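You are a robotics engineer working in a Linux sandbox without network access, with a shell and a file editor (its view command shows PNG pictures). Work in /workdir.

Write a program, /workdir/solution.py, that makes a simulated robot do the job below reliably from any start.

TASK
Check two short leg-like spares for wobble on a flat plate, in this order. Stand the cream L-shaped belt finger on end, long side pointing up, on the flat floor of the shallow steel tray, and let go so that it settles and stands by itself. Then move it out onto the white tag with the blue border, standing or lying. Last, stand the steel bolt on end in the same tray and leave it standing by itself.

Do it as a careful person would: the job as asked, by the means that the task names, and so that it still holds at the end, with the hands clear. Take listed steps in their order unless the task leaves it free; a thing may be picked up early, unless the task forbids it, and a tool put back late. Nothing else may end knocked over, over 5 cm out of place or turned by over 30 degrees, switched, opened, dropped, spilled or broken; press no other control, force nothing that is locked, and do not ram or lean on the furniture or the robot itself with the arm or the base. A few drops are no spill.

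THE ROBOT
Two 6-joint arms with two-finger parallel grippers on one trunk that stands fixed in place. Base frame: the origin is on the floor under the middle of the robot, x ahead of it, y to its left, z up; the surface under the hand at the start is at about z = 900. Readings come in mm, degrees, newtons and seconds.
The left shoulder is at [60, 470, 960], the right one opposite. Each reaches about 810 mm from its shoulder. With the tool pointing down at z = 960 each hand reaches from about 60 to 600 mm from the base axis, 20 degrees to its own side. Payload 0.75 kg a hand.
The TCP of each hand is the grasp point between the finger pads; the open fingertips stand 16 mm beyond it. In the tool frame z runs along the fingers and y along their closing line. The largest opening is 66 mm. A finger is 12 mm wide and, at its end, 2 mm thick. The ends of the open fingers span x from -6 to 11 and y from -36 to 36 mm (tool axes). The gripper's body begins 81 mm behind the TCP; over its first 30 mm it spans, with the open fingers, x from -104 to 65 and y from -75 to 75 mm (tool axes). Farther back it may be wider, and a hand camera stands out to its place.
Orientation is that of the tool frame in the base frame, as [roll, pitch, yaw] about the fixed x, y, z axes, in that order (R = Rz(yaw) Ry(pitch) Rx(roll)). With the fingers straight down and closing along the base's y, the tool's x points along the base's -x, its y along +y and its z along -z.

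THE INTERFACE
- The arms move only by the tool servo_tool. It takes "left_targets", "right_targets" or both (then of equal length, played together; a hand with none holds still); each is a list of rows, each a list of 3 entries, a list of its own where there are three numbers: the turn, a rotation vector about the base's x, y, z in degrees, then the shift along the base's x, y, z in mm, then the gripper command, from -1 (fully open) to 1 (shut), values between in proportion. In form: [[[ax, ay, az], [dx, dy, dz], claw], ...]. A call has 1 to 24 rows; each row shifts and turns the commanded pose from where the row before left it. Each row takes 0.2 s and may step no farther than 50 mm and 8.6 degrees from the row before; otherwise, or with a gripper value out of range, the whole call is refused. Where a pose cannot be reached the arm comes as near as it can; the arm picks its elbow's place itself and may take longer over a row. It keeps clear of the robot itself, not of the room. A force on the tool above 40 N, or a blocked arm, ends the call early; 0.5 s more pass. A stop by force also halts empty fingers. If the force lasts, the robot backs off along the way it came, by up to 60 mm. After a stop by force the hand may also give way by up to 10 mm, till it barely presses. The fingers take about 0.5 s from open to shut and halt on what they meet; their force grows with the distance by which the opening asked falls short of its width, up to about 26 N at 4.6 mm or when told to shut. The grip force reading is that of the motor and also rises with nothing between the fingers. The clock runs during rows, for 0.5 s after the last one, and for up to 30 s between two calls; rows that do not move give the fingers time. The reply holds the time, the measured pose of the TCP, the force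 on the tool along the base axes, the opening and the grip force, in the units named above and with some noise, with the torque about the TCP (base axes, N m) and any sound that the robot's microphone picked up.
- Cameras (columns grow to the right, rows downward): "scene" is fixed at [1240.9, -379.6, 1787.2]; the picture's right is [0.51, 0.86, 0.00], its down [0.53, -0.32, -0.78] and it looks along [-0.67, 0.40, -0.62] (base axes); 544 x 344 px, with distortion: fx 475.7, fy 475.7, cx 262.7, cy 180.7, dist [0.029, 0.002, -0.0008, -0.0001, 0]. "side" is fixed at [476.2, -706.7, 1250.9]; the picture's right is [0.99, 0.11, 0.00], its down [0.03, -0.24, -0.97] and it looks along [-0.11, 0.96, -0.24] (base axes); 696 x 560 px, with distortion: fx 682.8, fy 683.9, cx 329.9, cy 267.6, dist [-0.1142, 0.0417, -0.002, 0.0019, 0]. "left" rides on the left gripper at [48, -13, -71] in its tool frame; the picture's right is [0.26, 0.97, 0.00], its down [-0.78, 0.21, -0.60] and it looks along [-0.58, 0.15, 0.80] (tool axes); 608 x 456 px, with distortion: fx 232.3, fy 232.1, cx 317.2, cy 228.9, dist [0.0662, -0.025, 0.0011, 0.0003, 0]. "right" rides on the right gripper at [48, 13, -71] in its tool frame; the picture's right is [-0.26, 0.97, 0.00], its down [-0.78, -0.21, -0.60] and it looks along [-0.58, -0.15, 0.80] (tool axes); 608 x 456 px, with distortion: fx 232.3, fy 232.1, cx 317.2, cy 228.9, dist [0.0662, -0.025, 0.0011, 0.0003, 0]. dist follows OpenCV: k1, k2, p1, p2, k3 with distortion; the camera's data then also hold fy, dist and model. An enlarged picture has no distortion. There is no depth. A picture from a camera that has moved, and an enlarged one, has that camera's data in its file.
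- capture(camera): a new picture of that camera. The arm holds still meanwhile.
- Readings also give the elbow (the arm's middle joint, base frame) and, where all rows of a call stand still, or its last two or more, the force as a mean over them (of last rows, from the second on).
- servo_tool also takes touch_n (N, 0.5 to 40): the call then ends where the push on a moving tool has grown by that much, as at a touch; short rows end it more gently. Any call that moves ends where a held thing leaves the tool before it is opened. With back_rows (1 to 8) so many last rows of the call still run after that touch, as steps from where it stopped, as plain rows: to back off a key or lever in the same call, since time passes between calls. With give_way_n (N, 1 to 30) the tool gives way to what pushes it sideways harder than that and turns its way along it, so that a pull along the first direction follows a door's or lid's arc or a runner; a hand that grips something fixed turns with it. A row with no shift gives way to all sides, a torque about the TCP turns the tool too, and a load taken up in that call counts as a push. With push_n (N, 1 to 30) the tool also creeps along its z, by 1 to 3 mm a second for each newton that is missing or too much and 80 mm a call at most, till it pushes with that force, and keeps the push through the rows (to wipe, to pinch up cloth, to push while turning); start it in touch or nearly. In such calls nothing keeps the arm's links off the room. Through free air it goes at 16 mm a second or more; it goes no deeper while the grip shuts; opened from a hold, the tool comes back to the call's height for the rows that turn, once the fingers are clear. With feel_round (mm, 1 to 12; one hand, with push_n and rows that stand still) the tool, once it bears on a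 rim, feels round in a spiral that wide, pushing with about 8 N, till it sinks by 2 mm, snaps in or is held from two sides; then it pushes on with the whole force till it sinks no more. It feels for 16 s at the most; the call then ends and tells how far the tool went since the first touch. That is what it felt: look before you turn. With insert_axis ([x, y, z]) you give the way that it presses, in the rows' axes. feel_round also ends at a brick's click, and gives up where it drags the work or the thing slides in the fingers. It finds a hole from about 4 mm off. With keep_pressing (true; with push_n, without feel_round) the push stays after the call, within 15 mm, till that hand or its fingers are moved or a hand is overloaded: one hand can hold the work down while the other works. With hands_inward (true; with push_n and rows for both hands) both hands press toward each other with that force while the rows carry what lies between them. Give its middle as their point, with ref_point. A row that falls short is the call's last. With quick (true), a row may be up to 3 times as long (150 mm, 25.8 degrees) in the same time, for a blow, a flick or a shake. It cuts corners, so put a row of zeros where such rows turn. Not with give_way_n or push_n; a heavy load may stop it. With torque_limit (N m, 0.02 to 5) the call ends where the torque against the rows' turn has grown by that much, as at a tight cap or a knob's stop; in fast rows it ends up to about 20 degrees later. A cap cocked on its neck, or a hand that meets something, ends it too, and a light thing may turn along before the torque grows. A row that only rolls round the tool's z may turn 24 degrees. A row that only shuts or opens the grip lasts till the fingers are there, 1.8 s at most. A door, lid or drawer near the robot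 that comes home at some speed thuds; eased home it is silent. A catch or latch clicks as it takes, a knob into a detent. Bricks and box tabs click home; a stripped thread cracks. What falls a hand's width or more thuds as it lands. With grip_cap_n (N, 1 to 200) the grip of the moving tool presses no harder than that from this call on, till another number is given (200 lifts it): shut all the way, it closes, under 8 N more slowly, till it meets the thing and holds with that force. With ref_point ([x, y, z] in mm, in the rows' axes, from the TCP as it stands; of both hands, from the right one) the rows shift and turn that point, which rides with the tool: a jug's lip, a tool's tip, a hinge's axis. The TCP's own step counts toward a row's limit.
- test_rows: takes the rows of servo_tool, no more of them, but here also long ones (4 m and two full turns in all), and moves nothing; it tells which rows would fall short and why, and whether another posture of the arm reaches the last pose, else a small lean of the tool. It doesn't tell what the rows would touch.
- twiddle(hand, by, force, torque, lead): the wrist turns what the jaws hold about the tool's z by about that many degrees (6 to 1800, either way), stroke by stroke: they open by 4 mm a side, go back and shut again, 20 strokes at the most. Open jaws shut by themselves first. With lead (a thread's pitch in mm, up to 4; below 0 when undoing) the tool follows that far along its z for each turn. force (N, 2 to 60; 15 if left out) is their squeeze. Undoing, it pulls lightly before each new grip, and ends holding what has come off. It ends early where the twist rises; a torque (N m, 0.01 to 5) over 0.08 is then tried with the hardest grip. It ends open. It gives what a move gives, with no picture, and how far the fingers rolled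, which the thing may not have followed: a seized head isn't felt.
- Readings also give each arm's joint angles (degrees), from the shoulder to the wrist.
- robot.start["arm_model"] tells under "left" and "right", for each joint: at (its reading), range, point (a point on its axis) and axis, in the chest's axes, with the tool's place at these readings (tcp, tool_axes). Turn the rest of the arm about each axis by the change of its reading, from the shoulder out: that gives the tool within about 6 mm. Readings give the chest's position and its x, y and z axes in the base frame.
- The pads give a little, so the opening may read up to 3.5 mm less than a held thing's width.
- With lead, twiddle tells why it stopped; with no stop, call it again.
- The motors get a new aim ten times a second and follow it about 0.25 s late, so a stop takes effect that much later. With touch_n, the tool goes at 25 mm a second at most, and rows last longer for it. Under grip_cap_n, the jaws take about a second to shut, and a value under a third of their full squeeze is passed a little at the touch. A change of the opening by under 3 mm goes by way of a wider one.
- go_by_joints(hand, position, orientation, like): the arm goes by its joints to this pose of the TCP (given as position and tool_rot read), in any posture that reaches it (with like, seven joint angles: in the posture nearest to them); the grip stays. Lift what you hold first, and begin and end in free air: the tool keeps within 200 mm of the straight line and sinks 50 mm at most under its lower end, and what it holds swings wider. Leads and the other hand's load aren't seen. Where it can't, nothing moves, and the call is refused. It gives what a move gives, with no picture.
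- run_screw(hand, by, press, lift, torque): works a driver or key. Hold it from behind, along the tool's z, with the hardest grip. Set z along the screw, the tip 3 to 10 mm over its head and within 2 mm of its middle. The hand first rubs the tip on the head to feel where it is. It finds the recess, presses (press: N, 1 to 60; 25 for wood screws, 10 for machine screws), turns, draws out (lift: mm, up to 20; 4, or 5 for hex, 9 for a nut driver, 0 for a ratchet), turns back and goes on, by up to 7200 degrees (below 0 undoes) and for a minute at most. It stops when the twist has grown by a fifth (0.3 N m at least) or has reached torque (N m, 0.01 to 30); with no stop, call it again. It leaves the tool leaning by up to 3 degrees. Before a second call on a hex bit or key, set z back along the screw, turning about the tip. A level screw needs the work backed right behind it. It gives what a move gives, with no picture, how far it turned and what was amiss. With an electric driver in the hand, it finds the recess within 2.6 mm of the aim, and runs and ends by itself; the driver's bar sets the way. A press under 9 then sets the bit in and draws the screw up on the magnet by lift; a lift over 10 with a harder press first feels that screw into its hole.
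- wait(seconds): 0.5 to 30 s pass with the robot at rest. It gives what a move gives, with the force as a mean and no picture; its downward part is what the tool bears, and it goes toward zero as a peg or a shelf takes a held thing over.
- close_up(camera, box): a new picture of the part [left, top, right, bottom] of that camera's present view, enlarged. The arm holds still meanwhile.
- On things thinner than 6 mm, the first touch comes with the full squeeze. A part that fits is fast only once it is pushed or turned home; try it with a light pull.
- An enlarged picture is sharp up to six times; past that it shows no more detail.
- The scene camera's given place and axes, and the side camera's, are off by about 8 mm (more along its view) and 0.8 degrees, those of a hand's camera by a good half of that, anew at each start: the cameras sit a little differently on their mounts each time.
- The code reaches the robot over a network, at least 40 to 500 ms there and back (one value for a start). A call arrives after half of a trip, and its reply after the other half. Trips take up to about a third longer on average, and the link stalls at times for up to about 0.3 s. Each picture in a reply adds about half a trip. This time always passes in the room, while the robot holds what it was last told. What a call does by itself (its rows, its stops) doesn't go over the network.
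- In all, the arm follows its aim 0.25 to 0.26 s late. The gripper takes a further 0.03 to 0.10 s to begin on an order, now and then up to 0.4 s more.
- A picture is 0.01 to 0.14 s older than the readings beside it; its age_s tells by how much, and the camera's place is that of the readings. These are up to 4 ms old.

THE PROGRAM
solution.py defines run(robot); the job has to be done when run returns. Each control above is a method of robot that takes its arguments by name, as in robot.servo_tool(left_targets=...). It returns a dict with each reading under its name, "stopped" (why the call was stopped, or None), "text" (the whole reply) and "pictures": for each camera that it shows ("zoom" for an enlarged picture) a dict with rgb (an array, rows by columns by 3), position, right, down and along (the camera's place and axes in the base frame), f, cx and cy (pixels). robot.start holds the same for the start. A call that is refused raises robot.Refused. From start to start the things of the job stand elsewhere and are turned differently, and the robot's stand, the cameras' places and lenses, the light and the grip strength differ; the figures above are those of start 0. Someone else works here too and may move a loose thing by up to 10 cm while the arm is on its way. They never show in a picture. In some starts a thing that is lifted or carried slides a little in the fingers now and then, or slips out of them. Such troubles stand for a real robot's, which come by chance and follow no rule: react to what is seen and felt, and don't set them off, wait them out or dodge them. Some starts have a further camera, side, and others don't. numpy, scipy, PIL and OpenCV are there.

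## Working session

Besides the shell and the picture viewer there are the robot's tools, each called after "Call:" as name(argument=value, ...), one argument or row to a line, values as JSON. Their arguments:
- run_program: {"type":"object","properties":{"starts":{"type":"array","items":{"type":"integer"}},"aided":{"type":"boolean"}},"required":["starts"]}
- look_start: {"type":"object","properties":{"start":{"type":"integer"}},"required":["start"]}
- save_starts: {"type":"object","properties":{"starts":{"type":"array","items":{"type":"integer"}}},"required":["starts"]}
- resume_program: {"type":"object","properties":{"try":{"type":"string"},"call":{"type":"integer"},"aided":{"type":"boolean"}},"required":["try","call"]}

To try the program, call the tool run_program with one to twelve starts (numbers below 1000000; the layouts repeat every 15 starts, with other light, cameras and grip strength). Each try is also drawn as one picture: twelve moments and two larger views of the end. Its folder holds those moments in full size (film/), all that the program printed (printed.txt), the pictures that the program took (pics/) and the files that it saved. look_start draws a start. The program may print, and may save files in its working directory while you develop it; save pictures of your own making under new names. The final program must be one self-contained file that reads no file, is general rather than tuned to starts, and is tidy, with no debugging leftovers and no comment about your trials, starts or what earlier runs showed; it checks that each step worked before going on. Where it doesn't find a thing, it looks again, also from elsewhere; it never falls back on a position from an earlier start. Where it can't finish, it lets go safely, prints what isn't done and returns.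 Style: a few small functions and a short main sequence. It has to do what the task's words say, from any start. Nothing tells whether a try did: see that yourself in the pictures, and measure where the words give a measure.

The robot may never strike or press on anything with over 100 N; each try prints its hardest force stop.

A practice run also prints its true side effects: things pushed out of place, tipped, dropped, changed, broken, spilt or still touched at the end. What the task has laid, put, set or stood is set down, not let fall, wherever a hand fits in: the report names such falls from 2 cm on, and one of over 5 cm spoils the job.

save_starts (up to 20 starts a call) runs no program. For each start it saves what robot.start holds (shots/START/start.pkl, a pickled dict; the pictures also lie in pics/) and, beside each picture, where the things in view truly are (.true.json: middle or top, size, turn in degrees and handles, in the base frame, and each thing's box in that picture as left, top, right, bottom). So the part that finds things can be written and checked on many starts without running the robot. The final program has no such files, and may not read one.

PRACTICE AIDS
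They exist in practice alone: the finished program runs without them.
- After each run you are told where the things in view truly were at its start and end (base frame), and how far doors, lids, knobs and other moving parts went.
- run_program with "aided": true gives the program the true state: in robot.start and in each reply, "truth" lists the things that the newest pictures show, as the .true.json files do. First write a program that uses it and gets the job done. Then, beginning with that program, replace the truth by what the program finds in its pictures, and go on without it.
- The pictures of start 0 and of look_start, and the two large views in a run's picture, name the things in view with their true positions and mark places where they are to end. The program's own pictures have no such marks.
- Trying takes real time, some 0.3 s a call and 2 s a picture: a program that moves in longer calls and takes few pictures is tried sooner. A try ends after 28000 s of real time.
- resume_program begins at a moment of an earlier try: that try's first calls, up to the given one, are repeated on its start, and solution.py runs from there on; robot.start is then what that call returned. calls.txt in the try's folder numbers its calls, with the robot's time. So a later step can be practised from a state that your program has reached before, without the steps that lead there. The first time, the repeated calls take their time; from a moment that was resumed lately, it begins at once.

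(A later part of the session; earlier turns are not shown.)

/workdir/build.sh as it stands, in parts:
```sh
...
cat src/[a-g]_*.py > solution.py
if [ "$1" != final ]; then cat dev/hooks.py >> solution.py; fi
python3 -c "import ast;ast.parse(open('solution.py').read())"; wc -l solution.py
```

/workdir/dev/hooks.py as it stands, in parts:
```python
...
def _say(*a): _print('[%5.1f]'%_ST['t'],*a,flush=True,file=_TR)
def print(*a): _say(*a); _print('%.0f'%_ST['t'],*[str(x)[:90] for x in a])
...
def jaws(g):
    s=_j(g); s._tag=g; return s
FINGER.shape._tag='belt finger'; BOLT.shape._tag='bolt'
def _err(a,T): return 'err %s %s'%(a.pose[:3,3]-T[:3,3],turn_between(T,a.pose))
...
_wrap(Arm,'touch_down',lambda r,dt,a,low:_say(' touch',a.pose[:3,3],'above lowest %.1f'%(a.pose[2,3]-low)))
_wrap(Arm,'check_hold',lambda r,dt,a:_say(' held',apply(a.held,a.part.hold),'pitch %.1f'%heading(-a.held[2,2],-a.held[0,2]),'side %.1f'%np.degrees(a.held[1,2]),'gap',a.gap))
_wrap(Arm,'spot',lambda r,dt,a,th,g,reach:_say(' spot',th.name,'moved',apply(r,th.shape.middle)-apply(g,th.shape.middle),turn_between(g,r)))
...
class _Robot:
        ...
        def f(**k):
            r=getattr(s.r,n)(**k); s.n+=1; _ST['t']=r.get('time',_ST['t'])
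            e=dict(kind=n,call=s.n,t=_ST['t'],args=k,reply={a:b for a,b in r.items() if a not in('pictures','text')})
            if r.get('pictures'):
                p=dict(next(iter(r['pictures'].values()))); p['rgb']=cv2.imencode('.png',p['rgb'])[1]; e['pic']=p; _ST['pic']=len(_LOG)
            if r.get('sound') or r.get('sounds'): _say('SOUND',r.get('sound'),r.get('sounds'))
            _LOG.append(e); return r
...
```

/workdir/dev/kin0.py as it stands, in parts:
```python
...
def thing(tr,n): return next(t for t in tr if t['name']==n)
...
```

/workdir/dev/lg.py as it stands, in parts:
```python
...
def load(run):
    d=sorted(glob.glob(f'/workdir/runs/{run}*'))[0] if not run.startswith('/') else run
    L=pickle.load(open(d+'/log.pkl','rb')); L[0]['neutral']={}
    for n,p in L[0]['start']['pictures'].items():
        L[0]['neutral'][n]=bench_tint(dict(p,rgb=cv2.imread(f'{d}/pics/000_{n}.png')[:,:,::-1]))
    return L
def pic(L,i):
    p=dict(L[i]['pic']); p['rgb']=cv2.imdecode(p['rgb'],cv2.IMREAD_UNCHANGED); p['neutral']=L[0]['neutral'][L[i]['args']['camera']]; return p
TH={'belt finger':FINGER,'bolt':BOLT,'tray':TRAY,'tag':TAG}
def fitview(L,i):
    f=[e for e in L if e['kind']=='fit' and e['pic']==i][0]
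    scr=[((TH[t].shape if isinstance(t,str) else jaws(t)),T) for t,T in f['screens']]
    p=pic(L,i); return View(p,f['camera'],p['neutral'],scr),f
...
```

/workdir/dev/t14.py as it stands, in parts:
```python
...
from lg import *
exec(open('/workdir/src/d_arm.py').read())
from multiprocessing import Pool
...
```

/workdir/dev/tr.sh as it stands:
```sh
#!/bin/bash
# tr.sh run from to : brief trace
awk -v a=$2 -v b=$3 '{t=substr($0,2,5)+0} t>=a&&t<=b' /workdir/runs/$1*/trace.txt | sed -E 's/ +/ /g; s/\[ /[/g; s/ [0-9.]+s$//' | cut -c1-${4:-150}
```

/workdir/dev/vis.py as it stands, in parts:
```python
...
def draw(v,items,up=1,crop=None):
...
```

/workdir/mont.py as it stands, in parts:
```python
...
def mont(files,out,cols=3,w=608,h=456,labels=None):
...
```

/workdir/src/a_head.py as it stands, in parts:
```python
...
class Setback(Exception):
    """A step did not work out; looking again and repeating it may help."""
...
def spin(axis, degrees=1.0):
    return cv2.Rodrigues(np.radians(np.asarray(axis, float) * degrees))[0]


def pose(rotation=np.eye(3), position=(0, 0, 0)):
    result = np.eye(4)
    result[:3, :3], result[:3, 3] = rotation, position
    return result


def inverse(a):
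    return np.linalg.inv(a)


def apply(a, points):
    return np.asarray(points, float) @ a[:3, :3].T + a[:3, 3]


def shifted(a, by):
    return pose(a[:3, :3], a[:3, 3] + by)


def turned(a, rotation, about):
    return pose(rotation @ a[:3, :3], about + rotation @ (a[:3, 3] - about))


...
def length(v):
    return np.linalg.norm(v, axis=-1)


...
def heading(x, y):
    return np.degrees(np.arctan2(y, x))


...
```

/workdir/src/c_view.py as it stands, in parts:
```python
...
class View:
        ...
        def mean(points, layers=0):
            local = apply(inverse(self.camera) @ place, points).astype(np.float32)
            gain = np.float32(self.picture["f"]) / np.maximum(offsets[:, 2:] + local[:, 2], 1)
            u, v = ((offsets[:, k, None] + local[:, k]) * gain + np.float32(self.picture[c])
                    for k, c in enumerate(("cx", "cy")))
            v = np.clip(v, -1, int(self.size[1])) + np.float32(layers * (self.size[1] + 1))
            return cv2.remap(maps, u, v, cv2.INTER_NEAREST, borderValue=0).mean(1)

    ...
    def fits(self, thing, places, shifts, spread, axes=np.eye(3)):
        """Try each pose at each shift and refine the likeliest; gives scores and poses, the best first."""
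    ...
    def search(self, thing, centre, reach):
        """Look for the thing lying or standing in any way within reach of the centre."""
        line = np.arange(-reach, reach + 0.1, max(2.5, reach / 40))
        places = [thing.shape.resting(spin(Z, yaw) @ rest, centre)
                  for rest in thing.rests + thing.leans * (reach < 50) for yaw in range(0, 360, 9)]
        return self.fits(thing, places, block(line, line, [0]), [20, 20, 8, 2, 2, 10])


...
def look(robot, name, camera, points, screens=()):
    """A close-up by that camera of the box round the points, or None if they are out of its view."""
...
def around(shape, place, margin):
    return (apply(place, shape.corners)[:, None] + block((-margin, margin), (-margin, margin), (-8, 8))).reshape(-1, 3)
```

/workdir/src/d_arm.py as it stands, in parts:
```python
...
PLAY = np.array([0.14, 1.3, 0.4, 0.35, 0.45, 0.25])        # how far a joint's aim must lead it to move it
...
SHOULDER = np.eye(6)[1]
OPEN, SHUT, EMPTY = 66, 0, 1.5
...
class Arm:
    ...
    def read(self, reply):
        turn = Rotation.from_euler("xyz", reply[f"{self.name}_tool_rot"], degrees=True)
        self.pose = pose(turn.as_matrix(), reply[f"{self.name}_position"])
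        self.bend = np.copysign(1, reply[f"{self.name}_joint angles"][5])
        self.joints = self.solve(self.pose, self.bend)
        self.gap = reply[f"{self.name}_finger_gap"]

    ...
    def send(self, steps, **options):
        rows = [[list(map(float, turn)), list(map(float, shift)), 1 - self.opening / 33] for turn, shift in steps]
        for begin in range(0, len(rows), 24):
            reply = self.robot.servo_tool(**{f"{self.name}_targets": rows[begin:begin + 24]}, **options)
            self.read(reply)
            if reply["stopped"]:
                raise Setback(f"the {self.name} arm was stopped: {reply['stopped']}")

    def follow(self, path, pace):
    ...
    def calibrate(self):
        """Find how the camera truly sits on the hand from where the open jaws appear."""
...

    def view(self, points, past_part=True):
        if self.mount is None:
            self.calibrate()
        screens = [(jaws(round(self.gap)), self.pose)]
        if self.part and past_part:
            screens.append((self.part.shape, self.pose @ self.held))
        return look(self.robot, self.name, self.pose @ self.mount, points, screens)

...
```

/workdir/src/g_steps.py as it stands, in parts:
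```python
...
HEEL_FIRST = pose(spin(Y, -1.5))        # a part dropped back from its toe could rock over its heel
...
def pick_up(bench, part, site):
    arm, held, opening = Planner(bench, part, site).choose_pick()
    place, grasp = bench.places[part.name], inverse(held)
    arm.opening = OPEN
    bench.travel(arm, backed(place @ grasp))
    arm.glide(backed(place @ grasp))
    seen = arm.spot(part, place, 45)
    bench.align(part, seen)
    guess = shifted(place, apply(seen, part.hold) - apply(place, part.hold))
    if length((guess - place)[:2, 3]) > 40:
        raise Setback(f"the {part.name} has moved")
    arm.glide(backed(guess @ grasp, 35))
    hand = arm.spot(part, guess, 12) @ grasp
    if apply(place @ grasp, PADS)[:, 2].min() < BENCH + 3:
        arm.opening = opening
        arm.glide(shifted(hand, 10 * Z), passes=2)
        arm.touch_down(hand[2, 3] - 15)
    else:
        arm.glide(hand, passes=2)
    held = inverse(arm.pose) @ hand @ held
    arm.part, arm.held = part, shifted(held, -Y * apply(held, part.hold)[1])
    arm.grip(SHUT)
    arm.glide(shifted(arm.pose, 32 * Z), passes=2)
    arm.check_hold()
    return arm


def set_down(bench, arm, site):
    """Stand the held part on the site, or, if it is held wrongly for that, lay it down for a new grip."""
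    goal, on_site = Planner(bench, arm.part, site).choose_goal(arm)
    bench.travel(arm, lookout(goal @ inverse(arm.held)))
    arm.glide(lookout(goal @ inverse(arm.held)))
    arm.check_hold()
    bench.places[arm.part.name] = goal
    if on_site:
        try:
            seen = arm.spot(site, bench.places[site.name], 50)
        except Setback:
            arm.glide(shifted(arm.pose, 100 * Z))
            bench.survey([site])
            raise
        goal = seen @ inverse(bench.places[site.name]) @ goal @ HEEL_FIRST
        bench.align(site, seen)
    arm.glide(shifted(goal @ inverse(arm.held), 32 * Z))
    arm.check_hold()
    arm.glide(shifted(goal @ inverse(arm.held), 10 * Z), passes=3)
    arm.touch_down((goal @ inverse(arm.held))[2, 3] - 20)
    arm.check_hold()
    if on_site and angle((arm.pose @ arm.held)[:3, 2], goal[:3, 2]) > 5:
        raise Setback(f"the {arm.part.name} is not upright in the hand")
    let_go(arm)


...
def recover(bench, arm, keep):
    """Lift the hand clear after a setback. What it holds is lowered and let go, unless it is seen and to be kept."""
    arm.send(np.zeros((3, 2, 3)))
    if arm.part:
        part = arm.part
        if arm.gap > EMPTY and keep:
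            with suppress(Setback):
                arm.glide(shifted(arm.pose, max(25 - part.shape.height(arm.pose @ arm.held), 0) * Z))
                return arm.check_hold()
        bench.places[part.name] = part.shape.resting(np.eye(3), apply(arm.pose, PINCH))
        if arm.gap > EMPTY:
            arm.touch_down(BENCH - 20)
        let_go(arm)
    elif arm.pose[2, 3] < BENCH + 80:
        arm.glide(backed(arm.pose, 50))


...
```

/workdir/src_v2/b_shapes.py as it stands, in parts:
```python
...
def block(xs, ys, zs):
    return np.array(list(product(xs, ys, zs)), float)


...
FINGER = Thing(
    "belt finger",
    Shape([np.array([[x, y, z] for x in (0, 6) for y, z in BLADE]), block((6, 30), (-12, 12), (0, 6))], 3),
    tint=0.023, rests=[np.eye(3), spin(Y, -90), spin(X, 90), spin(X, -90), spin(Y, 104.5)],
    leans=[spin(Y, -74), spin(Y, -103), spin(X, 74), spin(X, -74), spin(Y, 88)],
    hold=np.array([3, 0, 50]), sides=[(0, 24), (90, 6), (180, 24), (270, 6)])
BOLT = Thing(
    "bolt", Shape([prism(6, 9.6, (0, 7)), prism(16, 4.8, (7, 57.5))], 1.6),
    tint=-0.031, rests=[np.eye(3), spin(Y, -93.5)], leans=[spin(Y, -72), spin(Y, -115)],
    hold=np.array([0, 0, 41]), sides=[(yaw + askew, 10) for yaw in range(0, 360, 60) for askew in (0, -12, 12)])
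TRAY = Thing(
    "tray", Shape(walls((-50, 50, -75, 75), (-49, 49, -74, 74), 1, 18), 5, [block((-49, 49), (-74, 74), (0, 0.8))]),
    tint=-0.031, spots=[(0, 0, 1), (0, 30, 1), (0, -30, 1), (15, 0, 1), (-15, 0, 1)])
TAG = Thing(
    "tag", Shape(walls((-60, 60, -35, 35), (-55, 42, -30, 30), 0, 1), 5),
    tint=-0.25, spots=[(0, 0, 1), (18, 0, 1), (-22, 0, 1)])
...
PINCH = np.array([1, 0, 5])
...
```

View /workdir/m.png

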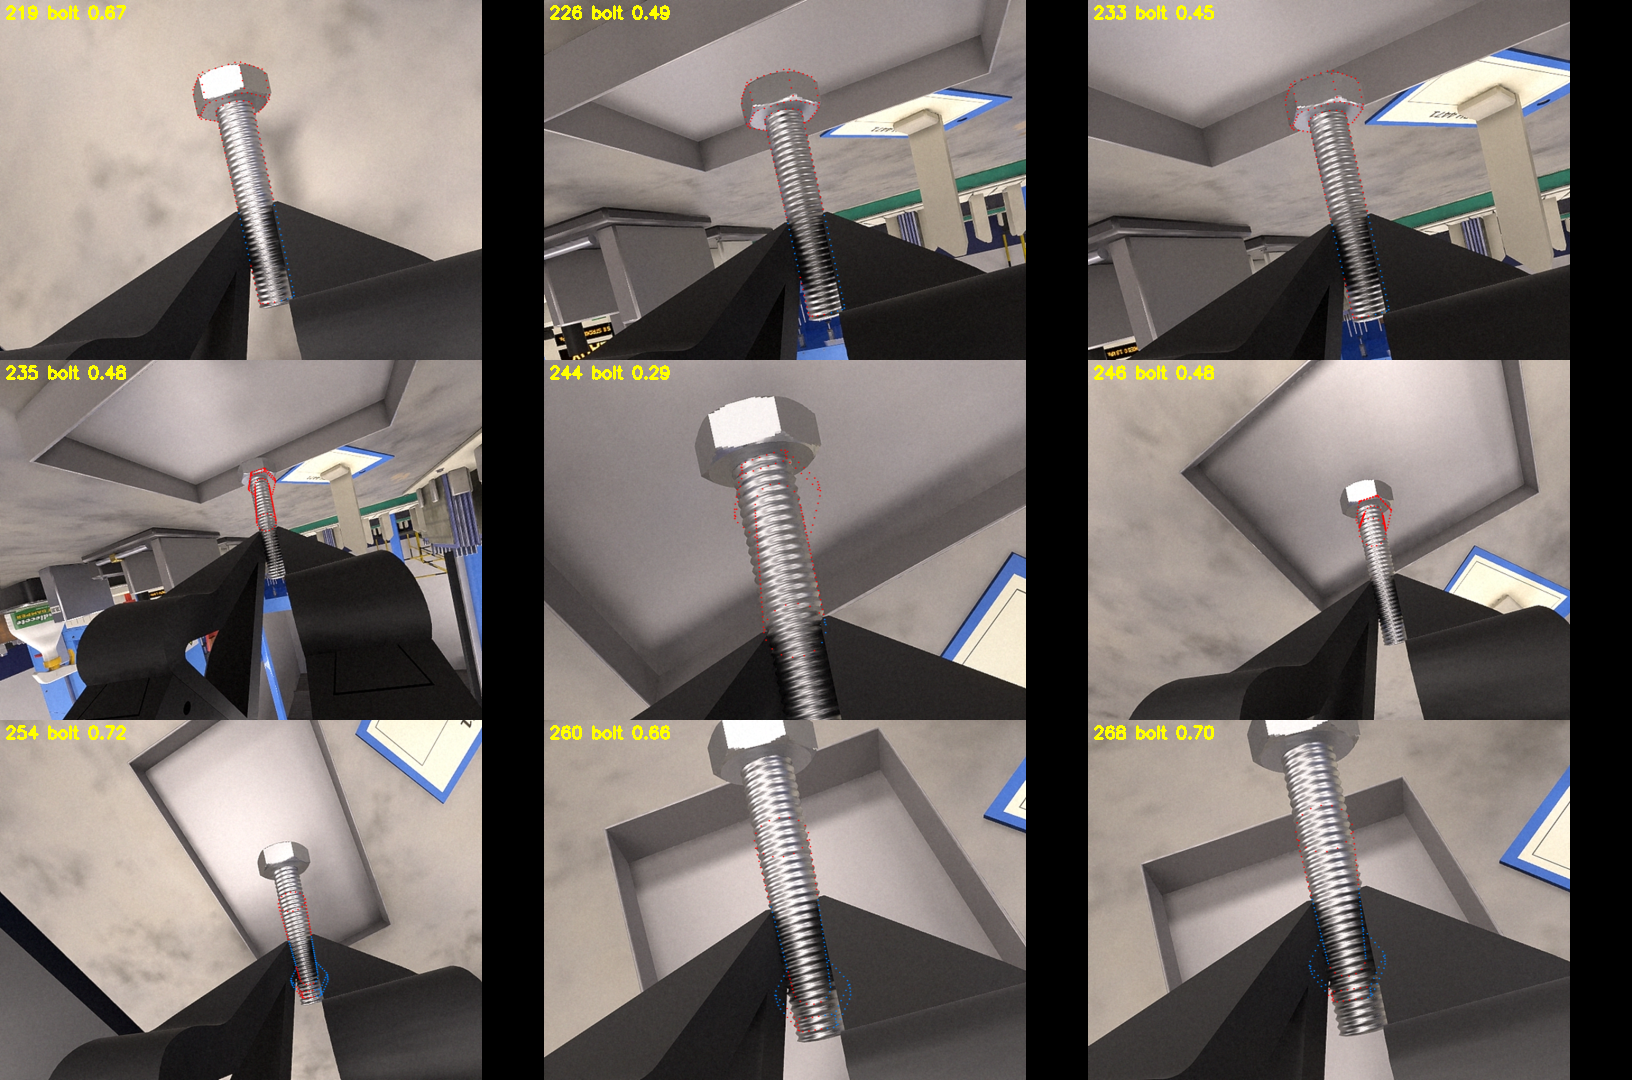

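```bash
cd /workdir; cat > dev/holds.py <<'EOF'
import sys,glob,re
for a in sys.argv[1:]:
  for d in sorted(glob.glob('/workdir/runs/'+a)):
    print('\n'+d[-7:],end=''); fits=[]
    for l in open(d+'/trace.txt'):
        t=l[1:6].strip()
        if m:=re.search(r'fit #(\d+) (belt finger|bolt) reach (\d+) ([\d.]+)',l): fits.append(m)
        elif 'grip 0' in l: print('\n  %s g%s'%(t,re.search(r'gap ([\d.]+)',l)[1]),end=''); fits=[]
        elif m:=re.search(r'held \[\s*(\S+)\s+(\S+)\s+(\S+?)\s*\] pitch (\S+)',l):
            print(' |#%s %s %.0f,%.0f p%.0f'%(fits[-1][1],'/'.join(f[4][1:] for f in fits),float(m[1]),float(m[3]),float(m[4])),end=''); fits=[]
        elif 'Setback' in l and 'no safe' not in l: print(' |!%s %s'%(' '.join('#%s %s'%(f[1],f[4]) for f in fits[-2:]),l.strip()[-22:] if 'stopped' not in l else 'LEFT' if 'left the' in l else 'FORCE'),end=''); fits=[]
        elif 'FOUND' in l or 'spot' in l or 'MISS' in l: fits=[]
EOF
python3 dev/holds.py '013_start3[1347]' '013_start35' '013_start4[04]' | cut -c1-230
```

```text
start31
  77.5 g22.9 |!  not seen in the hand. |!  not seen in the hand.
  147.2 g22.9 |#95 .68 7,13 p-56 |#100 .69 7,13 p-56 |#103 .67 7,13 p-56 |#108 .69 7,13 p-55
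  216.1 g22.9 |#134 .62 4,16 p-47 |#141 .61 2,19 p-43 |#146 .62 2,19 p-43 |#151 .65 2,19 p-44
  294.0 g22.9 |#179 .66 -2,5 p48 |#183 .71 -2,5 p48 |#188 .71 -4,5 p48 |#194 .69 -4,5 p48 |!#213 0.14 not where it was seen.
  406.9 g8.5 |#242 .54 3,10 p118 |#249 .66 4,11 p120 |#252 .68 4,11 p120 |#257 .66 4,11 p121
  486.0 g8.5 |#283 .66 2,14 p64 |#289 .50 4,13 p56 |#294 .54 2,16 p59 |#299 .58 2,14 p61
start33
  89.7 g22.8 |#65 .75 0,14 p68 |#71 .83 1,14 p68 |#76 .81 1,14 p68 |#81 .81 1,14 p68
  165.4 g22.8 |#109 .84 2,6 p54 |#114 .82 2,5 p54 |#119 .81 2,5 p54 |#124 .79 2,5 p54
  248.9 g8.0 |#157 .35/.30 6,10 p123 |#163 .54 6,10 p122 |#166 .57 6,10 p123 |#171 .58 6,10 p124
  329.2 g8.4 |#197 .70 1,14 p64 |#206 .49/.50 1,15 p63 |#213 .47/.51 1,14 p64 |#218 .52 1,13 p64
start34
  71.4 g22.9 |#55 .67 7,14 p-54 |#60 .66 7,13 p-54 |#63 .68 7,13 p-54 |#72 .64 7,13 p-50
  144.9 g22.7 |#98 .66 2,18 p-48 |#105 .62 1,18 p-48 |#110 .62 1,18 p-48 |#115 .63 1,18 p-48 |!#137 0.28 not where it was seen.
  261.9 g4.8 |#159 .78 2,11 p65 |#165 .58 3,11 p65 |#170 .61 3,11 p65 |#175 .63 6,6 p60 |! t upright in the hand. |#179 .61 3,11 p65 |#184 .62 3,11 p65 |#189 .62 3,11 p65 |#194 .52 3,11 p65
  358.8 g8.4 |#224 .49/.48 -0,10 p104 |#231 .55 -0,10 p104 |#234 .56 -0,10 p104 |#239 .55 0,11 p106
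  443.3 g8.3 |#265 .65 3,16 p60 |#273 .50/.49 3,16 p60 |#278 .53 3,16 p60 |#283 .60 3,15 p60
start37 |!#44 0.05 not where it was seen.
  102.0 g22.8 |! LEFT
  146.9 g22.8 |#98 .61 1,17 p-54 |#103 .63 1,18 p-54 |#108 .66 1,18 p-54 |#113 .61 1,18 p-54
  213.9 g22.8 |#141 .71 6,5 p40 |#146 .76 8,7 p39 |#151 .74 8,7 p39 |#156 .64 8,7 p40
  281.7 g8.4 |#187 .43/.40 0,13 p105 |#196 .47/.43 0,13 p99 |#201 .43/.56 0,13 p99 |#206 .52 -2,14 p89
  365.0 g8.4 |! LEFT
  416.2 g8.4 |#258 .60 -1,14 p61 |#267 .50/.48 -1,14 p61 |#274 .43/.40 -1,14 p62 |#281 .48/.47 0,14 p63
start35
  74.0 g22.8 |#51 .62 -1,14 p67 |#58 .70 -1,14 p67 |#63 .70 2,16 p65 |#71 .72 2,15 p65
  159.0 g22.8 |#97 .67 -3,3 p33 |#102 .67 -2,3 p32 |#107 .67 -3,3 p34 |#115 .67 -0,2 p30 |! t upright in the hand. |#120 .66 -2,3 p36 |#124 .71 -3,4 p35 |#129 .65 -3,4 p34 |#134 .67 -2,3 p36
  268.1 g8.3 |#164 .51 1,14 p135 |#168 .52 1,14 p135 |#173 .51 1,14 p135 |#178 .53 1,14 p135 |#183 .52 1,14 p135 |#188 .52 1,14 p135 |#193 .52 1,14 p135 |#198 .54 1,14 p135 |#203 .54 1,14 p135 |#208 .53 1,14 p135
  381.8 g8.2 |#242 .56 5,12 p136 |#249 .65 5,11 p133 |#252 .66 5,11 p133 |#257 .62 5,11 p134
start40
  77.8 g22.9 |#54 .66 -0,14 p67 |#60 .71 -0,14 p67 |#65 .71 -0,14 p67 |#70 .73 -0,14 p67
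  157.8 g4.8 |#97 .77 -3,2 p50 |#102 .69 -6,9 p59 |#107 .70 -6,9 p59 |#112 .70 -3,5 p54 |! t upright in the hand. |#117 .71 -6,10 p59 |#121 .69 -6,10 p59 |#126 .66 -6,10 p59 |#131 .67 -4,7 p57
  263.7 g8.4 |! LEFT
  315.6 g8.4 |#187 .57 3,12 p122 |#193 .66 3,14 p110 |#196 .57 3,13 p111 |#201 .56 3,13 p112
  407.0 g8.4 |#227 .72 0,16 p61 |#234 .54 0,14 p60 |! not where it was seen. |#243 .65 0,14 p61 |#248 .55 0,16 p60 |#255 .50/.52 0,14 p61 |#260 .54 0,16 p60
start44
  73.0 g22.8 |#54 .67 4,15 p67 |#60 .76 8,29 p47 |#65 .73 10,28 p48 |#70 .75 10,28 p49
  151.7 g22.8 |#98 .73 -0,4 p54 |#102 .73 -0,4 p54 |#107 .69 1,5 p53 |#112 .75 1,5 p53 |!#134 0.06 not where it was seen.
  276.2 g8.4 |!  not seen in the hand. |!  not seen in the hand.
  360.5 g8.4 |#197 .65 1,13 p-109 |#204 .70 1,13 p-109 |#207 .73 0,13 p-108 |#212 .76 1,12 p-108
  447.7 g8.4 |#236 .67 -1,17 p62 |#245 .41/.40 -8,21 p72 |#252 .45/.41 -8,21 p64 |#259 .29/.28 -18,6 p55 |! t upright in the hand. |#264 .28/.30 -17,30 p76 |#274 .40/.62 -0,15 p56 |#277 .68 -1,15 p61 |#285 .72 -1,13 p60
  578.8 g8.2 |#310 .69 -0,15 p61 |#319 .42/.40 0,14 p60 |#326 .43/.42 0,15 p61 |#333 .30/.30 0,13 p63
```

```bash
cd /workdir; cat > dev/lm.py <<'EOF'
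# lm.py run:idx ... (several runs)
import sys,os; sys.path.insert(0,'/workdir/dev')
from lg import *
ims=[];lab=[];C={}
for a in sys.argv[1:]:
    run,ids=a.split(':'); L=load(run)
    for i in ids.split(','):
        if i.endswith('r'): ims.append(pic(L,int(i[:-1]))['rgb'][:,:,::-1].copy()); lab.append(run[-2:]+' '+i); continue
        v,f=fitview(L,int(i)); sh=TH[f['thing']].shape if f['thing'] in TH else jaws(66)
        ims.append(draw(v,[(sh,f['fits'][0][1])],1.5)); lab.append('%s #%s %.2f'%(run[-2:],i,f['fits'][0][0]))
mont(ims,'/workdir/m.png',int(os.environ.get('C',4)),int(os.environ.get('W',420)),int(os.environ.get('H',315)),lab)
EOF
dev/tr.sh 013_start31 60 100 | grep -v FOUND; dev/tr.sh 013_start44 255 310 | grep -v FOUND; python3 dev/lm.py 013_start44:243,250,257,317,324,331 013_start37:185,194,272 013_start33:155 013_start34:175 013_start40:112
```

```text
[61.9] travel left [410.4 25.3 977.7] err [1.6 4.8 -1.5] [0.5 0.1 0.4] q [-42.8 26.8 74.9 -31.7 57.4 59.6]
[62.9] glide [409.7 20.6 978.8] err [0.9 0.1 -0.4] [0. -0.1 0.1]
[62.9] fit #48 belt finger reach 45 0.56 0.56 0.56 [415.2 -86.4 907.4] z[-0.04 1. -0.01] x[0. 0.01 1. ]
[62.9] spot belt finger moved [6.5 -2.3 6.5] [-0.2 -0.8 2.8]
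[66.5] glide [414.6 -4.5 952.7] err [0.1 1.1 -0.8] [0.3 0.1 -0. ]
[66.5] fit #51 belt finger reach 12 0.55 0.54 0.54 [414.4 -85.7 906.9] z[-0.04 1. -0.01] x[0.01 0.01 1. ]
[66.5] spot belt finger moved [-0.7 0.7 -0.6] [-0.3 -0.3 2.8]
[70.2] glide [412.8 -25.3 935.9] err [0.3 0.2 1.2] [0.1 -0.3 -0.2]
[76.4] touch [415.1 -27.9 923.6] above lowest 13.9
[77.5] grip 0 gap 22.9 [413.5 -28.5 923.2]
[79.8] glide [413.3 -26.3 953.2] err [-0.2 2.2 -2. ] [0.8 -0.6 -0.6]
[79.8] Setback: the belt finger is not seen in the hand.
[81.8] GOAL True [455.7 100.6 901. ] z[0. 0. 1.] x[-0.94 -0.34 0. ] cost 0.6
[93.3] travel left [392.1 79.3 977.9] err [-1.7 0.4 -22.6] [1. -0.6 1.3] q [-68.1 29.6 79.2 55.9 78.6 75.7]
[95.4] glide [393.9 76.8 1002.4] err [0.1 -2.1 1.9] [-0.8 0.2 0.1]
[95.4] Setback: the belt finger is not seen in the hand.
[97.7] grip 4 gap 4.0 [394. 76.7 1004.2]
[98.8] grip 24 gap 24.0 [393.9 76.6 1004.7]
[261.4] travel left [397.3 145.1 986.7] err [4.3 1. -4.7] [-0.3 -0.4 0.1] q [-42.8 23. 72.1 -2.6 85.8 120.4]
[262.9] glide [391.4 145.3 991.3] err [-1.6 1.2 -0.1] [0.6 0.6 0.6]
[262.9] fit #153 bolt reach 45 0.62 0.62 0.62 [355.8 124.6 907.1] z[0.95 0.3 -0.04] x[0.04 0.01 1. ]
[262.9] spot bolt moved [5. -6. -1.2] [0.7 -0.7 0.7]
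[267.3] glide [396.2 135.8 950. ] err [0.2 -1.7 -0.5] [-0.4 -0.5 -0.4]
[267.3] fit #156 bolt reach 12 0.78 0.78 0.78 [354.6 123.6 908.2] z[0.95 0.3 -0.05] x[0.04 0.02 1. ]
[267.3] spot bolt moved [-1.1 -1.2 0.6] [0.2 -0.2 0.4]
[270.9] glide [394.2 138.3 927.2] err [1. 2.6 1. ] [0.3 -0.4 0. ]
[275.1] touch [394. 138. 916.6] above lowest 15.4
[276.2] grip 0 gap 8.4 [394.3 139.3 916.5]
[278.6] glide [392.4 139.2 947.9] err [-1.9 -0.1 -0.6] [0.2 0.5 -0.3]
[278.6] Setback: the bolt is not seen in the hand.
[280.8] GOAL False [405.5 153.5 908.7] z[-0.86 -0.5 -0.06] x[-0.05 -0.03 1. ] cost 0.2
[304.4] travel left [367.2 132. 945.7] err [0.7 0.9 -12.8] [-0.4 -1.8 -0.3] q [-49.4 20.1 84.7 4.1 73.3 -80.5]
[306.1] glide [363.9 130.8 954.2] err [-2.6 -0.3 -4.3] [0.3 1.1 0. ]
[306.1] Setback: the bolt is not seen in the hand.
[309.7] grip 4 gap 4.1 [363.9 131.3 954.5]
```

View /workdir/m.png

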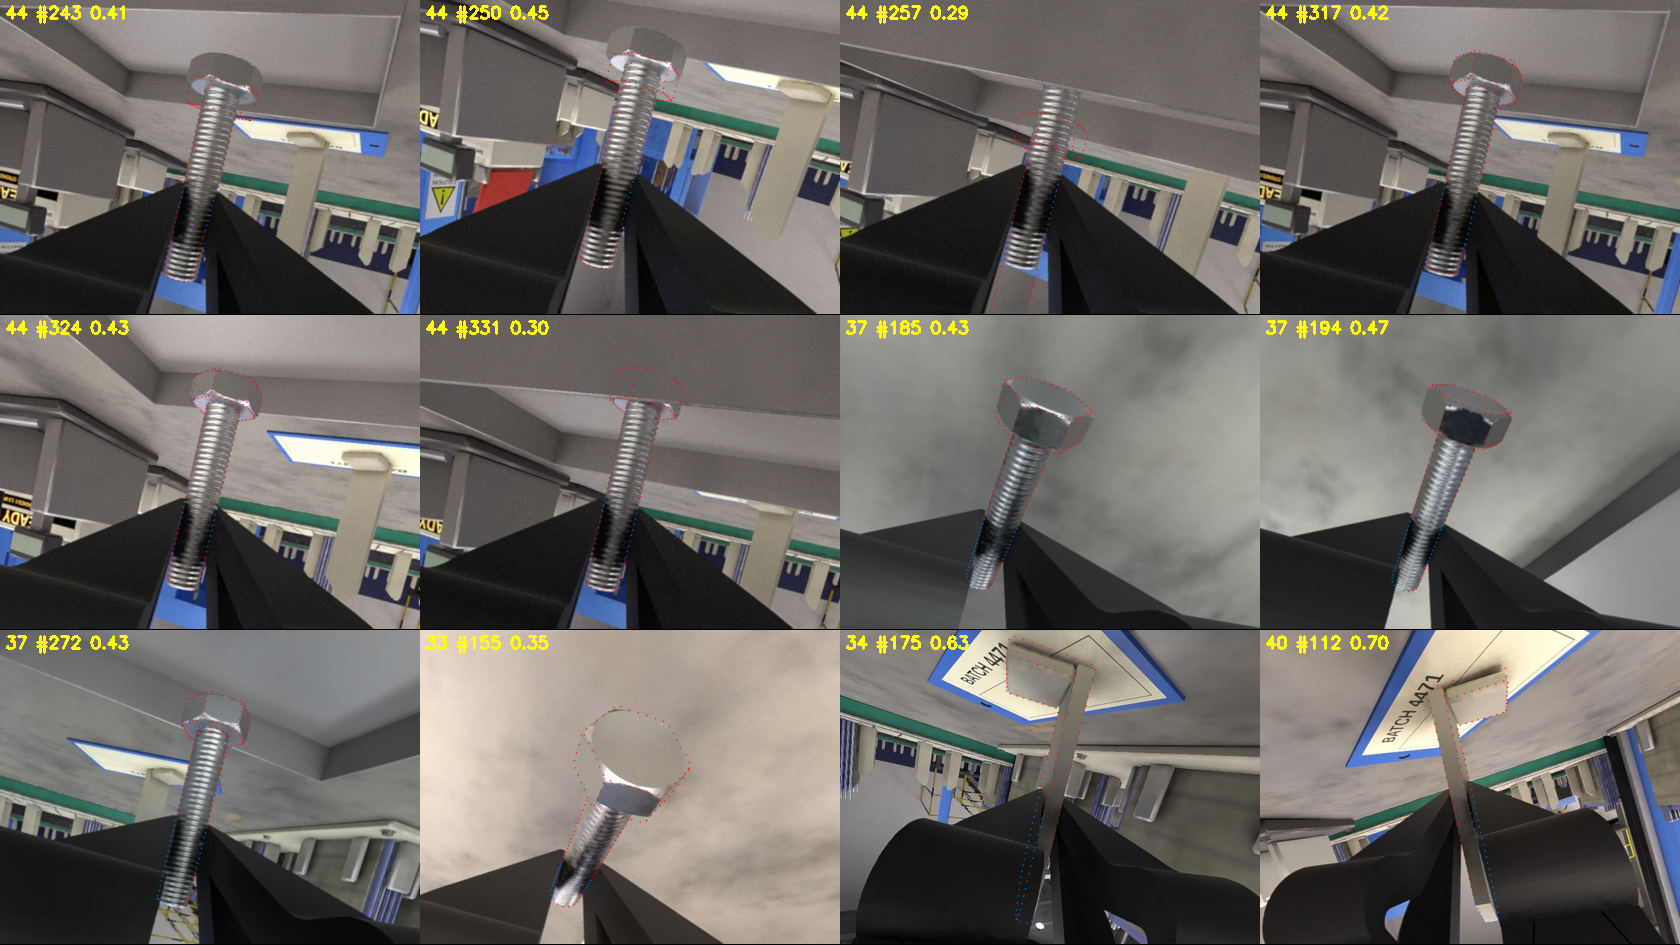

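```bash
cd /workdir; python3 - <<'EOF'
s=open('src/d_arm.py').read()
a=s.index("    def view(self, points, past_part=True)")
s=s[:a]+'''    def view(self, points, screens=()):
        if self.mount is None:
            self.calibrate()
        return look(self.robot, self.name, self.pose @ self.mount, points, [(jaws(round(self.gap)), self.pose), *screens])

    def spot(self, thing, guess, reach):
        """The thing's pose as seen from the hand, which takes out the errors in the hand's own readings."""
        load = [(self.part.shape, self.pose @ self.held)] if self.part else []
        view = self.view(around(thing.shape, guess, reach + 8), load)
        line = np.linspace(-reach, reach, 31)
        places = [turned(guess, spin(Z, yaw), apply(guess, thing.shape.middle)) for yaw in range(-15, 16, 5)]
        fits = view and view.fits(thing, places, block(line, line, (-8, 0, 8)), [20, 20, 15, 4, 4, 8])
        if not fits or fits[0][0] < 0.36:
            raise Setback(f"the {thing.name} is not where it was seen")
        return fits[0][1]

    def check_hold(self, screens=()):
        """Make sure that the part is still between the jaws, and see whether it has slid."""
        if self.gap < EMPTY:
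            raise Setback(f"the {self.part.name} has slipped out of the hand")
        shape, guess, axes = self.part.shape, self.pose @ self.held, self.pose[:3, :3]
        view, line, spread = self.view(around(shape, guess, 18), screens), np.arange(-12, 13, 2.0), [8, 1.5, 8, 2, 8, 2]
        places = [turned(guess, spin(axes[:, 1], a), apply(self.pose, PINCH)) for a in range(-30, 31, 5)]
        fits = view.fits(self.part, places, block(line, [0], line) @ axes.T, spread, axes)
        fits += view.fits(self.part, [guess], np.zeros((1, 3)), spread, axes)
        slides = [length(apply(place, shape.corners) - apply(guess, shape.corners)).mean() for _, place in fits]
        score, place = fits[np.argmax([score - min(slide / 80, 0.15) for (score, _), slide in zip(fits, slides)])]
        if score < 0.28:
            raise Setback(f"the {self.part.name} is not seen in the hand")
        self.held = inverse(self.pose) @ place

'''
s=s.replace('''            if reply["stopped"]:
''','''            if reply["stopped"]:
                self.slack = PLAY * SHOULDER        # the aim is now the measured pose, so the arm will sag from it
''')
open('src/d_arm.py','w').write(s)
s=open('src/g_steps.py').read()
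s=s.replace('''    bench.places[arm.part.name] = goal
    if on_site:
''','''    bench.places[arm.part.name], screens = goal, []
    if on_site:
''').replace('''        goal = seen @ inverse(bench.places[site.name]) @ goal @ HEEL_FIRST
''','''        goal, screens = seen @ inverse(bench.places[site.name]) @ goal @ HEEL_FIRST, [(site.shape, shifted(seen, -4 * Z))]
''').replace('''    arm.check_hold()
    if on_site and angle''','''    arm.check_hold(screens)
    if on_site and angle''').replace('''    arm.send(np.zeros((3, 2, 3)))
''','''    with suppress(Setback):
        arm.send(np.zeros((3, 2, 3)))
''')
open('src/g_steps.py','w').write(s)
s=open('dev/hooks.py').read().replace("lambda r,dt,a:_say(' held'","lambda r,dt,a,*x:_say(' held'").replace("FINGER.shape._tag='belt finger'; BOLT.shape._tag='bolt'","for _t in (FINGER,BOLT,TRAY,TAG): _t.shape._tag=_t.name"); open('dev/hooks.py','w').write(s)
EOF
cat > dev/t16.py <<'EOF'
# replay check_hold chains on logged pictures
import sys; sys.path.insert(0,'/workdir/dev')
from lg import *
exec(open('/workdir/src/d_arm.py').read())
from multiprocessing import Pool
cv2.setNumThreads(1)
class FA(Arm):
    def __init__(s): pass
    def view(s,*a,**k): return s.v
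def job(run):
    L=load(run); out=run[-7:]; a=FA(); a.gap=8; fresh=False; lastt=None
    for n,e in enumerate(L):
        if e['kind']=='servo_tool' and next(iter(e['args'].values()))[0][2]==1 and len(next(iter(e['args'].values())))==1: fresh=True
        if e['kind']=='fit' and e['thing'] in('bolt','belt finger') and len(e['args'][0])==2 and e['t']!=lastt:
            lastt=e['t']; a.v,f=fitview(L,e['pic']); a.part=TH[e['thing']]; a.pose=f['screens'][0][1]
            if fresh: a.held=inverse(a.pose)@f['places'][len(f['places'])//2]; out+='\n  '+e['thing'][:4]; fresh=False
            res=[]; of=a.v.fits
            def fits(*x,**k): r=of(*x,**k); res.extend(r); return r
            a.v.fits=fits
            try: a.check_hold(); sc=[s for s,T in res if np.allclose(T,a.pose@a.held)][0]
            except Setback: sc=0
            h=apply(a.held,a.part.hold); out+=' |%d %.2f %.0f,%.0f p%.0f'%(e['pic'],sc,h[0],h[2],heading(-a.held[2,2],-a.held[0,2]))
            if sc<max(s for s,T in res)-.03: out+='(%.2f)'%max(s for s,T in res)
    return out.replace(' 0.',' .')
for o in Pool(2).map(job,[r for a in sys.argv[1:] for r in sorted(glob.glob('/workdir/runs/'+a))]): print(o)
EOF
OMP_NUM_THREADS=1 python3 dev/t16.py '013_start3[347]' '013_start4[024]' | cut -c1-260
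```

```text
start33
  belt |65 .75 0,14 p68 |71 .83 1,14 p68 |76 .81 1,14 p68 |81 .81 1,14 p68
  belt |109 .84 2,5 p54 |114 .82 2,5 p54 |119 .82 2,5 p54 |124 .79 2,5 p54
  bolt |155 .35 6,10 p123 |163 .54 6,10 p123 |166 .57 6,10 p123 |171 .58 6,10 p124
  bolt |197 .70 1,14 p64 |204 .51 1,13 p63 |211 .47 1,13 p64 |218 .52 1,13 p63
start34
  belt |55 .68 7,13 p-54 |60 .66 7,13 p-54 |63 .68 7,13 p-54 |72 .64 7,13 p-50
  belt |98 .66 1,18 p-48 |105 .62 1,18 p-48 |110 .62 1,18 p-48 |115 .63 1,18 p-48
  belt |159 .78 3,11 p65 |165 .58 3,11 p65 |170 .61 3,11 p65 |175 .61 3,11 p65 |179 .61 3,11 p65 |184 .62 3,11 p65 |189 .62 3,11 p65 |194 .52 3,11 p65
  bolt |222 .50 -0,10 p104 |231 .55 -0,10 p104 |234 .56 -0,11 p104 |239 .56 -0,11 p103
  bolt |265 .66 3,16 p60 |271 .50 3,15 p60 |278 .54 3,16 p60 |283 .60 3,15 p61
start37
  belt |98 .61 1,18 p-54 |103 .63 1,18 p-54 |108 .66 1,18 p-54 |113 .61 1,18 p-54
  belt |141 .71 6,5 p42 |146 .76 8,7 p39 |151 .74 8,7 p39 |156 .64 8,7 p41
  bolt |185 .43 0,13 p105 |194 .47 0,12 p99 |199 .43 0,13 p99 |206 .51 0,13 p100
  bolt |258 .59 -1,16 p60 |265 .49 -1,15 p61 |272 .44 -1,14 p62 |279 .48 0,15 p62
start40
  belt |54 .66 -0,14 p67 |60 .70 -0,14 p67 |65 .71 -0,14 p67 |70 .73 -0,14 p67
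  belt |97 .80 -6,9 p59 |102 .69 -6,9 p59 |107 .70 -6,9 p59 |112 .65 -6,9 p59(0.71) |117 .71 -6,10 p59 |121 .69 -6,10 p59 |126 .66 -6,10 p59 |131 .67 -4,7 p57
  bolt |187 .57 3,12 p122 |193 .66 3,14 p110 |196 .56 3,14 p110 |201 .55 3,13 p112
  bolt |227 .72 0,16 p61 |234 .54 0,14 p60 |243 .65 1,14 p60 |248 .57 0,14 p61 |253 .48 1,14 p60 |260 .55 1,14 p61
start42
  belt |53 .64 1,15 p65 |60 .72 3,15 p64 |65 .73 3,15 p64 |70 .77 3,15 p64
  belt |97 .76 3,5 p54 |101 .72 3,5 p54 |106 .71 3,5 p54 |112 .74 3,5 p54
  bolt |142 .49 2,13 p121
  bolt |178 .60 6,11 p122 |183 .68 6,11 p122 |186 .68 6,11 p121 |193 .65 6,11 p122
  bolt |219 .67 -1,15 p60 |226 .49 -1,15 p59 |233 .45 -1,15 p59 |244 .49 -1,14 p60 |252 .45 -1,13 p60 |260 .57 1,11 p56 |268 .63 -0,13 p58 |273 .64 -0,13 p58 |278 .70 1,10 p54 |283 .65 1,12 p56 |288 .81 0,12 p58 |293 .74 -1,13 p60
  bolt |410 .49 -1,16 p64 |419 .44 -1,16 p63 |426 .46 -1,15 p63 |433 .37 -1,15 p64(0.40)
start44
  belt |54 .67 4,15 p68 |60 .77 9,29 p46 |65 .71 9,28 p46 |70 .75 10,28 p49
  belt |98 .73 -0,4 p54 |102 .73 -0,4 p54 |107 .70 1,5 p53 |112 .76 1,5 p53
  bolt |197 .65 -1,14 p-109 |204 .70 1,14 p-110 |207 .73 1,13 p-108 |212 .76 1,13 p-111
  bolt |236 .67 -1,17 p61 |243 .41 -1,16 p63 |250 .46 -1,16 p62 |257 .00 -1,16 p62(0.29) |262 .37 6,17 p59 |272 .70 -1,15 p60 |277 .67 -1,15 p61 |285 .71 -1,16 p60
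  bolt |310 .70 -0,15 p61 |317 .42 0,15 p60 |324 .43 0,15 p61 |331 .30 -0,15 p62
```

```bash
cd /workdir; for r in 31 34 37 39 40 41 44; do grep -B2 -A14 "not where" runs/013_start$r/trace.txt | grep -E "fit #.* reach (45|12|50)|FOUND (belt|bolt)" | head -2 | sed -E "s/ +/ /g; s/^/$r /" | cut -c1-110; done; python3 - <<'EOF'
import re,subprocess
args=[]
for r in (31,34,37,39,40,41,44):
    T=open(f'/workdir/runs/013_start{r}/trace.txt').read().split('\n')
    ids=[re.search(r'#(\d+)',T[max(j for j in range(i) if re.search(r'reach (45|12|50)',T[j]))])[1] for i,l in enumerate(T) if 'not where' in l]
    args.append(f'013_start{r}:'+','.join(ids))
subprocess.run(['python3','/workdir/dev/lm.py']+args)
EOF
```

```text
31 [358.2] fit #213 bolt reach 45 0.14 0.13 0.13 [340.3 188.3 906.6] z[ 0.98 0.17 -0.02] x[0.01 0.05 1. ] 1.7s
31 [373.6] fit #223 bolt reach 125 0.66 0.66 0.66 [336.8 199. 907.3] z[ 0.99 -0.12 -0.09] x[ 0.09 -0.01 1. ] 1
34 [221.0] fit #137 belt finger reach 12 0.28 0.28 0.28 [457.5 106.6 909.8] z[-0.01 -0.02 1. ] x[-0.86 -0.52 -
34 [232.3] FOUND belt finger [435.2 99.4 949.4] [449.7 105.8 900.7] z[-0.01 -0.02 1. ] x[-0.93 -0.36 -0.02]
37 [ 55.6] fit #44 belt finger reach 45 0.05 0.05 0.05 [ 373.9 -115. 903. ] z[-0.26 0.97 -0.05] x[0.01 0.05 1.
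37 [ 67.5] fit #54 belt finger reach 125 0.53 0.53 0.53 [ 357. -130.7 902. ] z[-0.04 1. 0.01] x[ 0.02 -0.01 1.
39 [ 64.4] fit #46 belt finger reach 45 0.03 0.03 0.03 [483.6 -61.7 910.8] z[-0.14 0.99 -0.09] x[0.02 0.09 1. 
39 [ 78.6] FOUND belt finger [368.5 -96.6 915.3] [ 366.4 -145.7 900.6] z[ 0.04 1. -0.01] x[-0. 0.01 1. ]
40 [452.7] fit #250 tray reach 50 0.73 0.73 0.73 [446.8 -90.5 913.3] z[-0.06 0.05 1. ] x[-1. -0.05 -0.06] 1.9s
41 [129.6] fit #85 belt finger reach 45 0.31 0.31 0.31 [389.4 -37.4 904.9] z[-0.88 0.48 -0.01] x[-0.02 -0.01 1
41 [143.4] fit #96 belt finger reach 125 0.69 0.69 0.69 [364.9 -14.2 897.2] z[-0.85 0.52 0.03] x[ 0.02 -0.01 1
44 [216.0] fit #134 bolt reach 12 0.06 0.05 0.05 [398.8 56.8 917.2] z[ 0.99 -0.1 -0.06] x[0.06 0.01 1. ] 1.6s
44 [230.6] fit #145 bolt reach 125 0.62 0.62 0.62 [350.4 130.6 907.7] z[ 0.95 0.29 -0.05] x[0.05 0.02 1. ] 2.2
```

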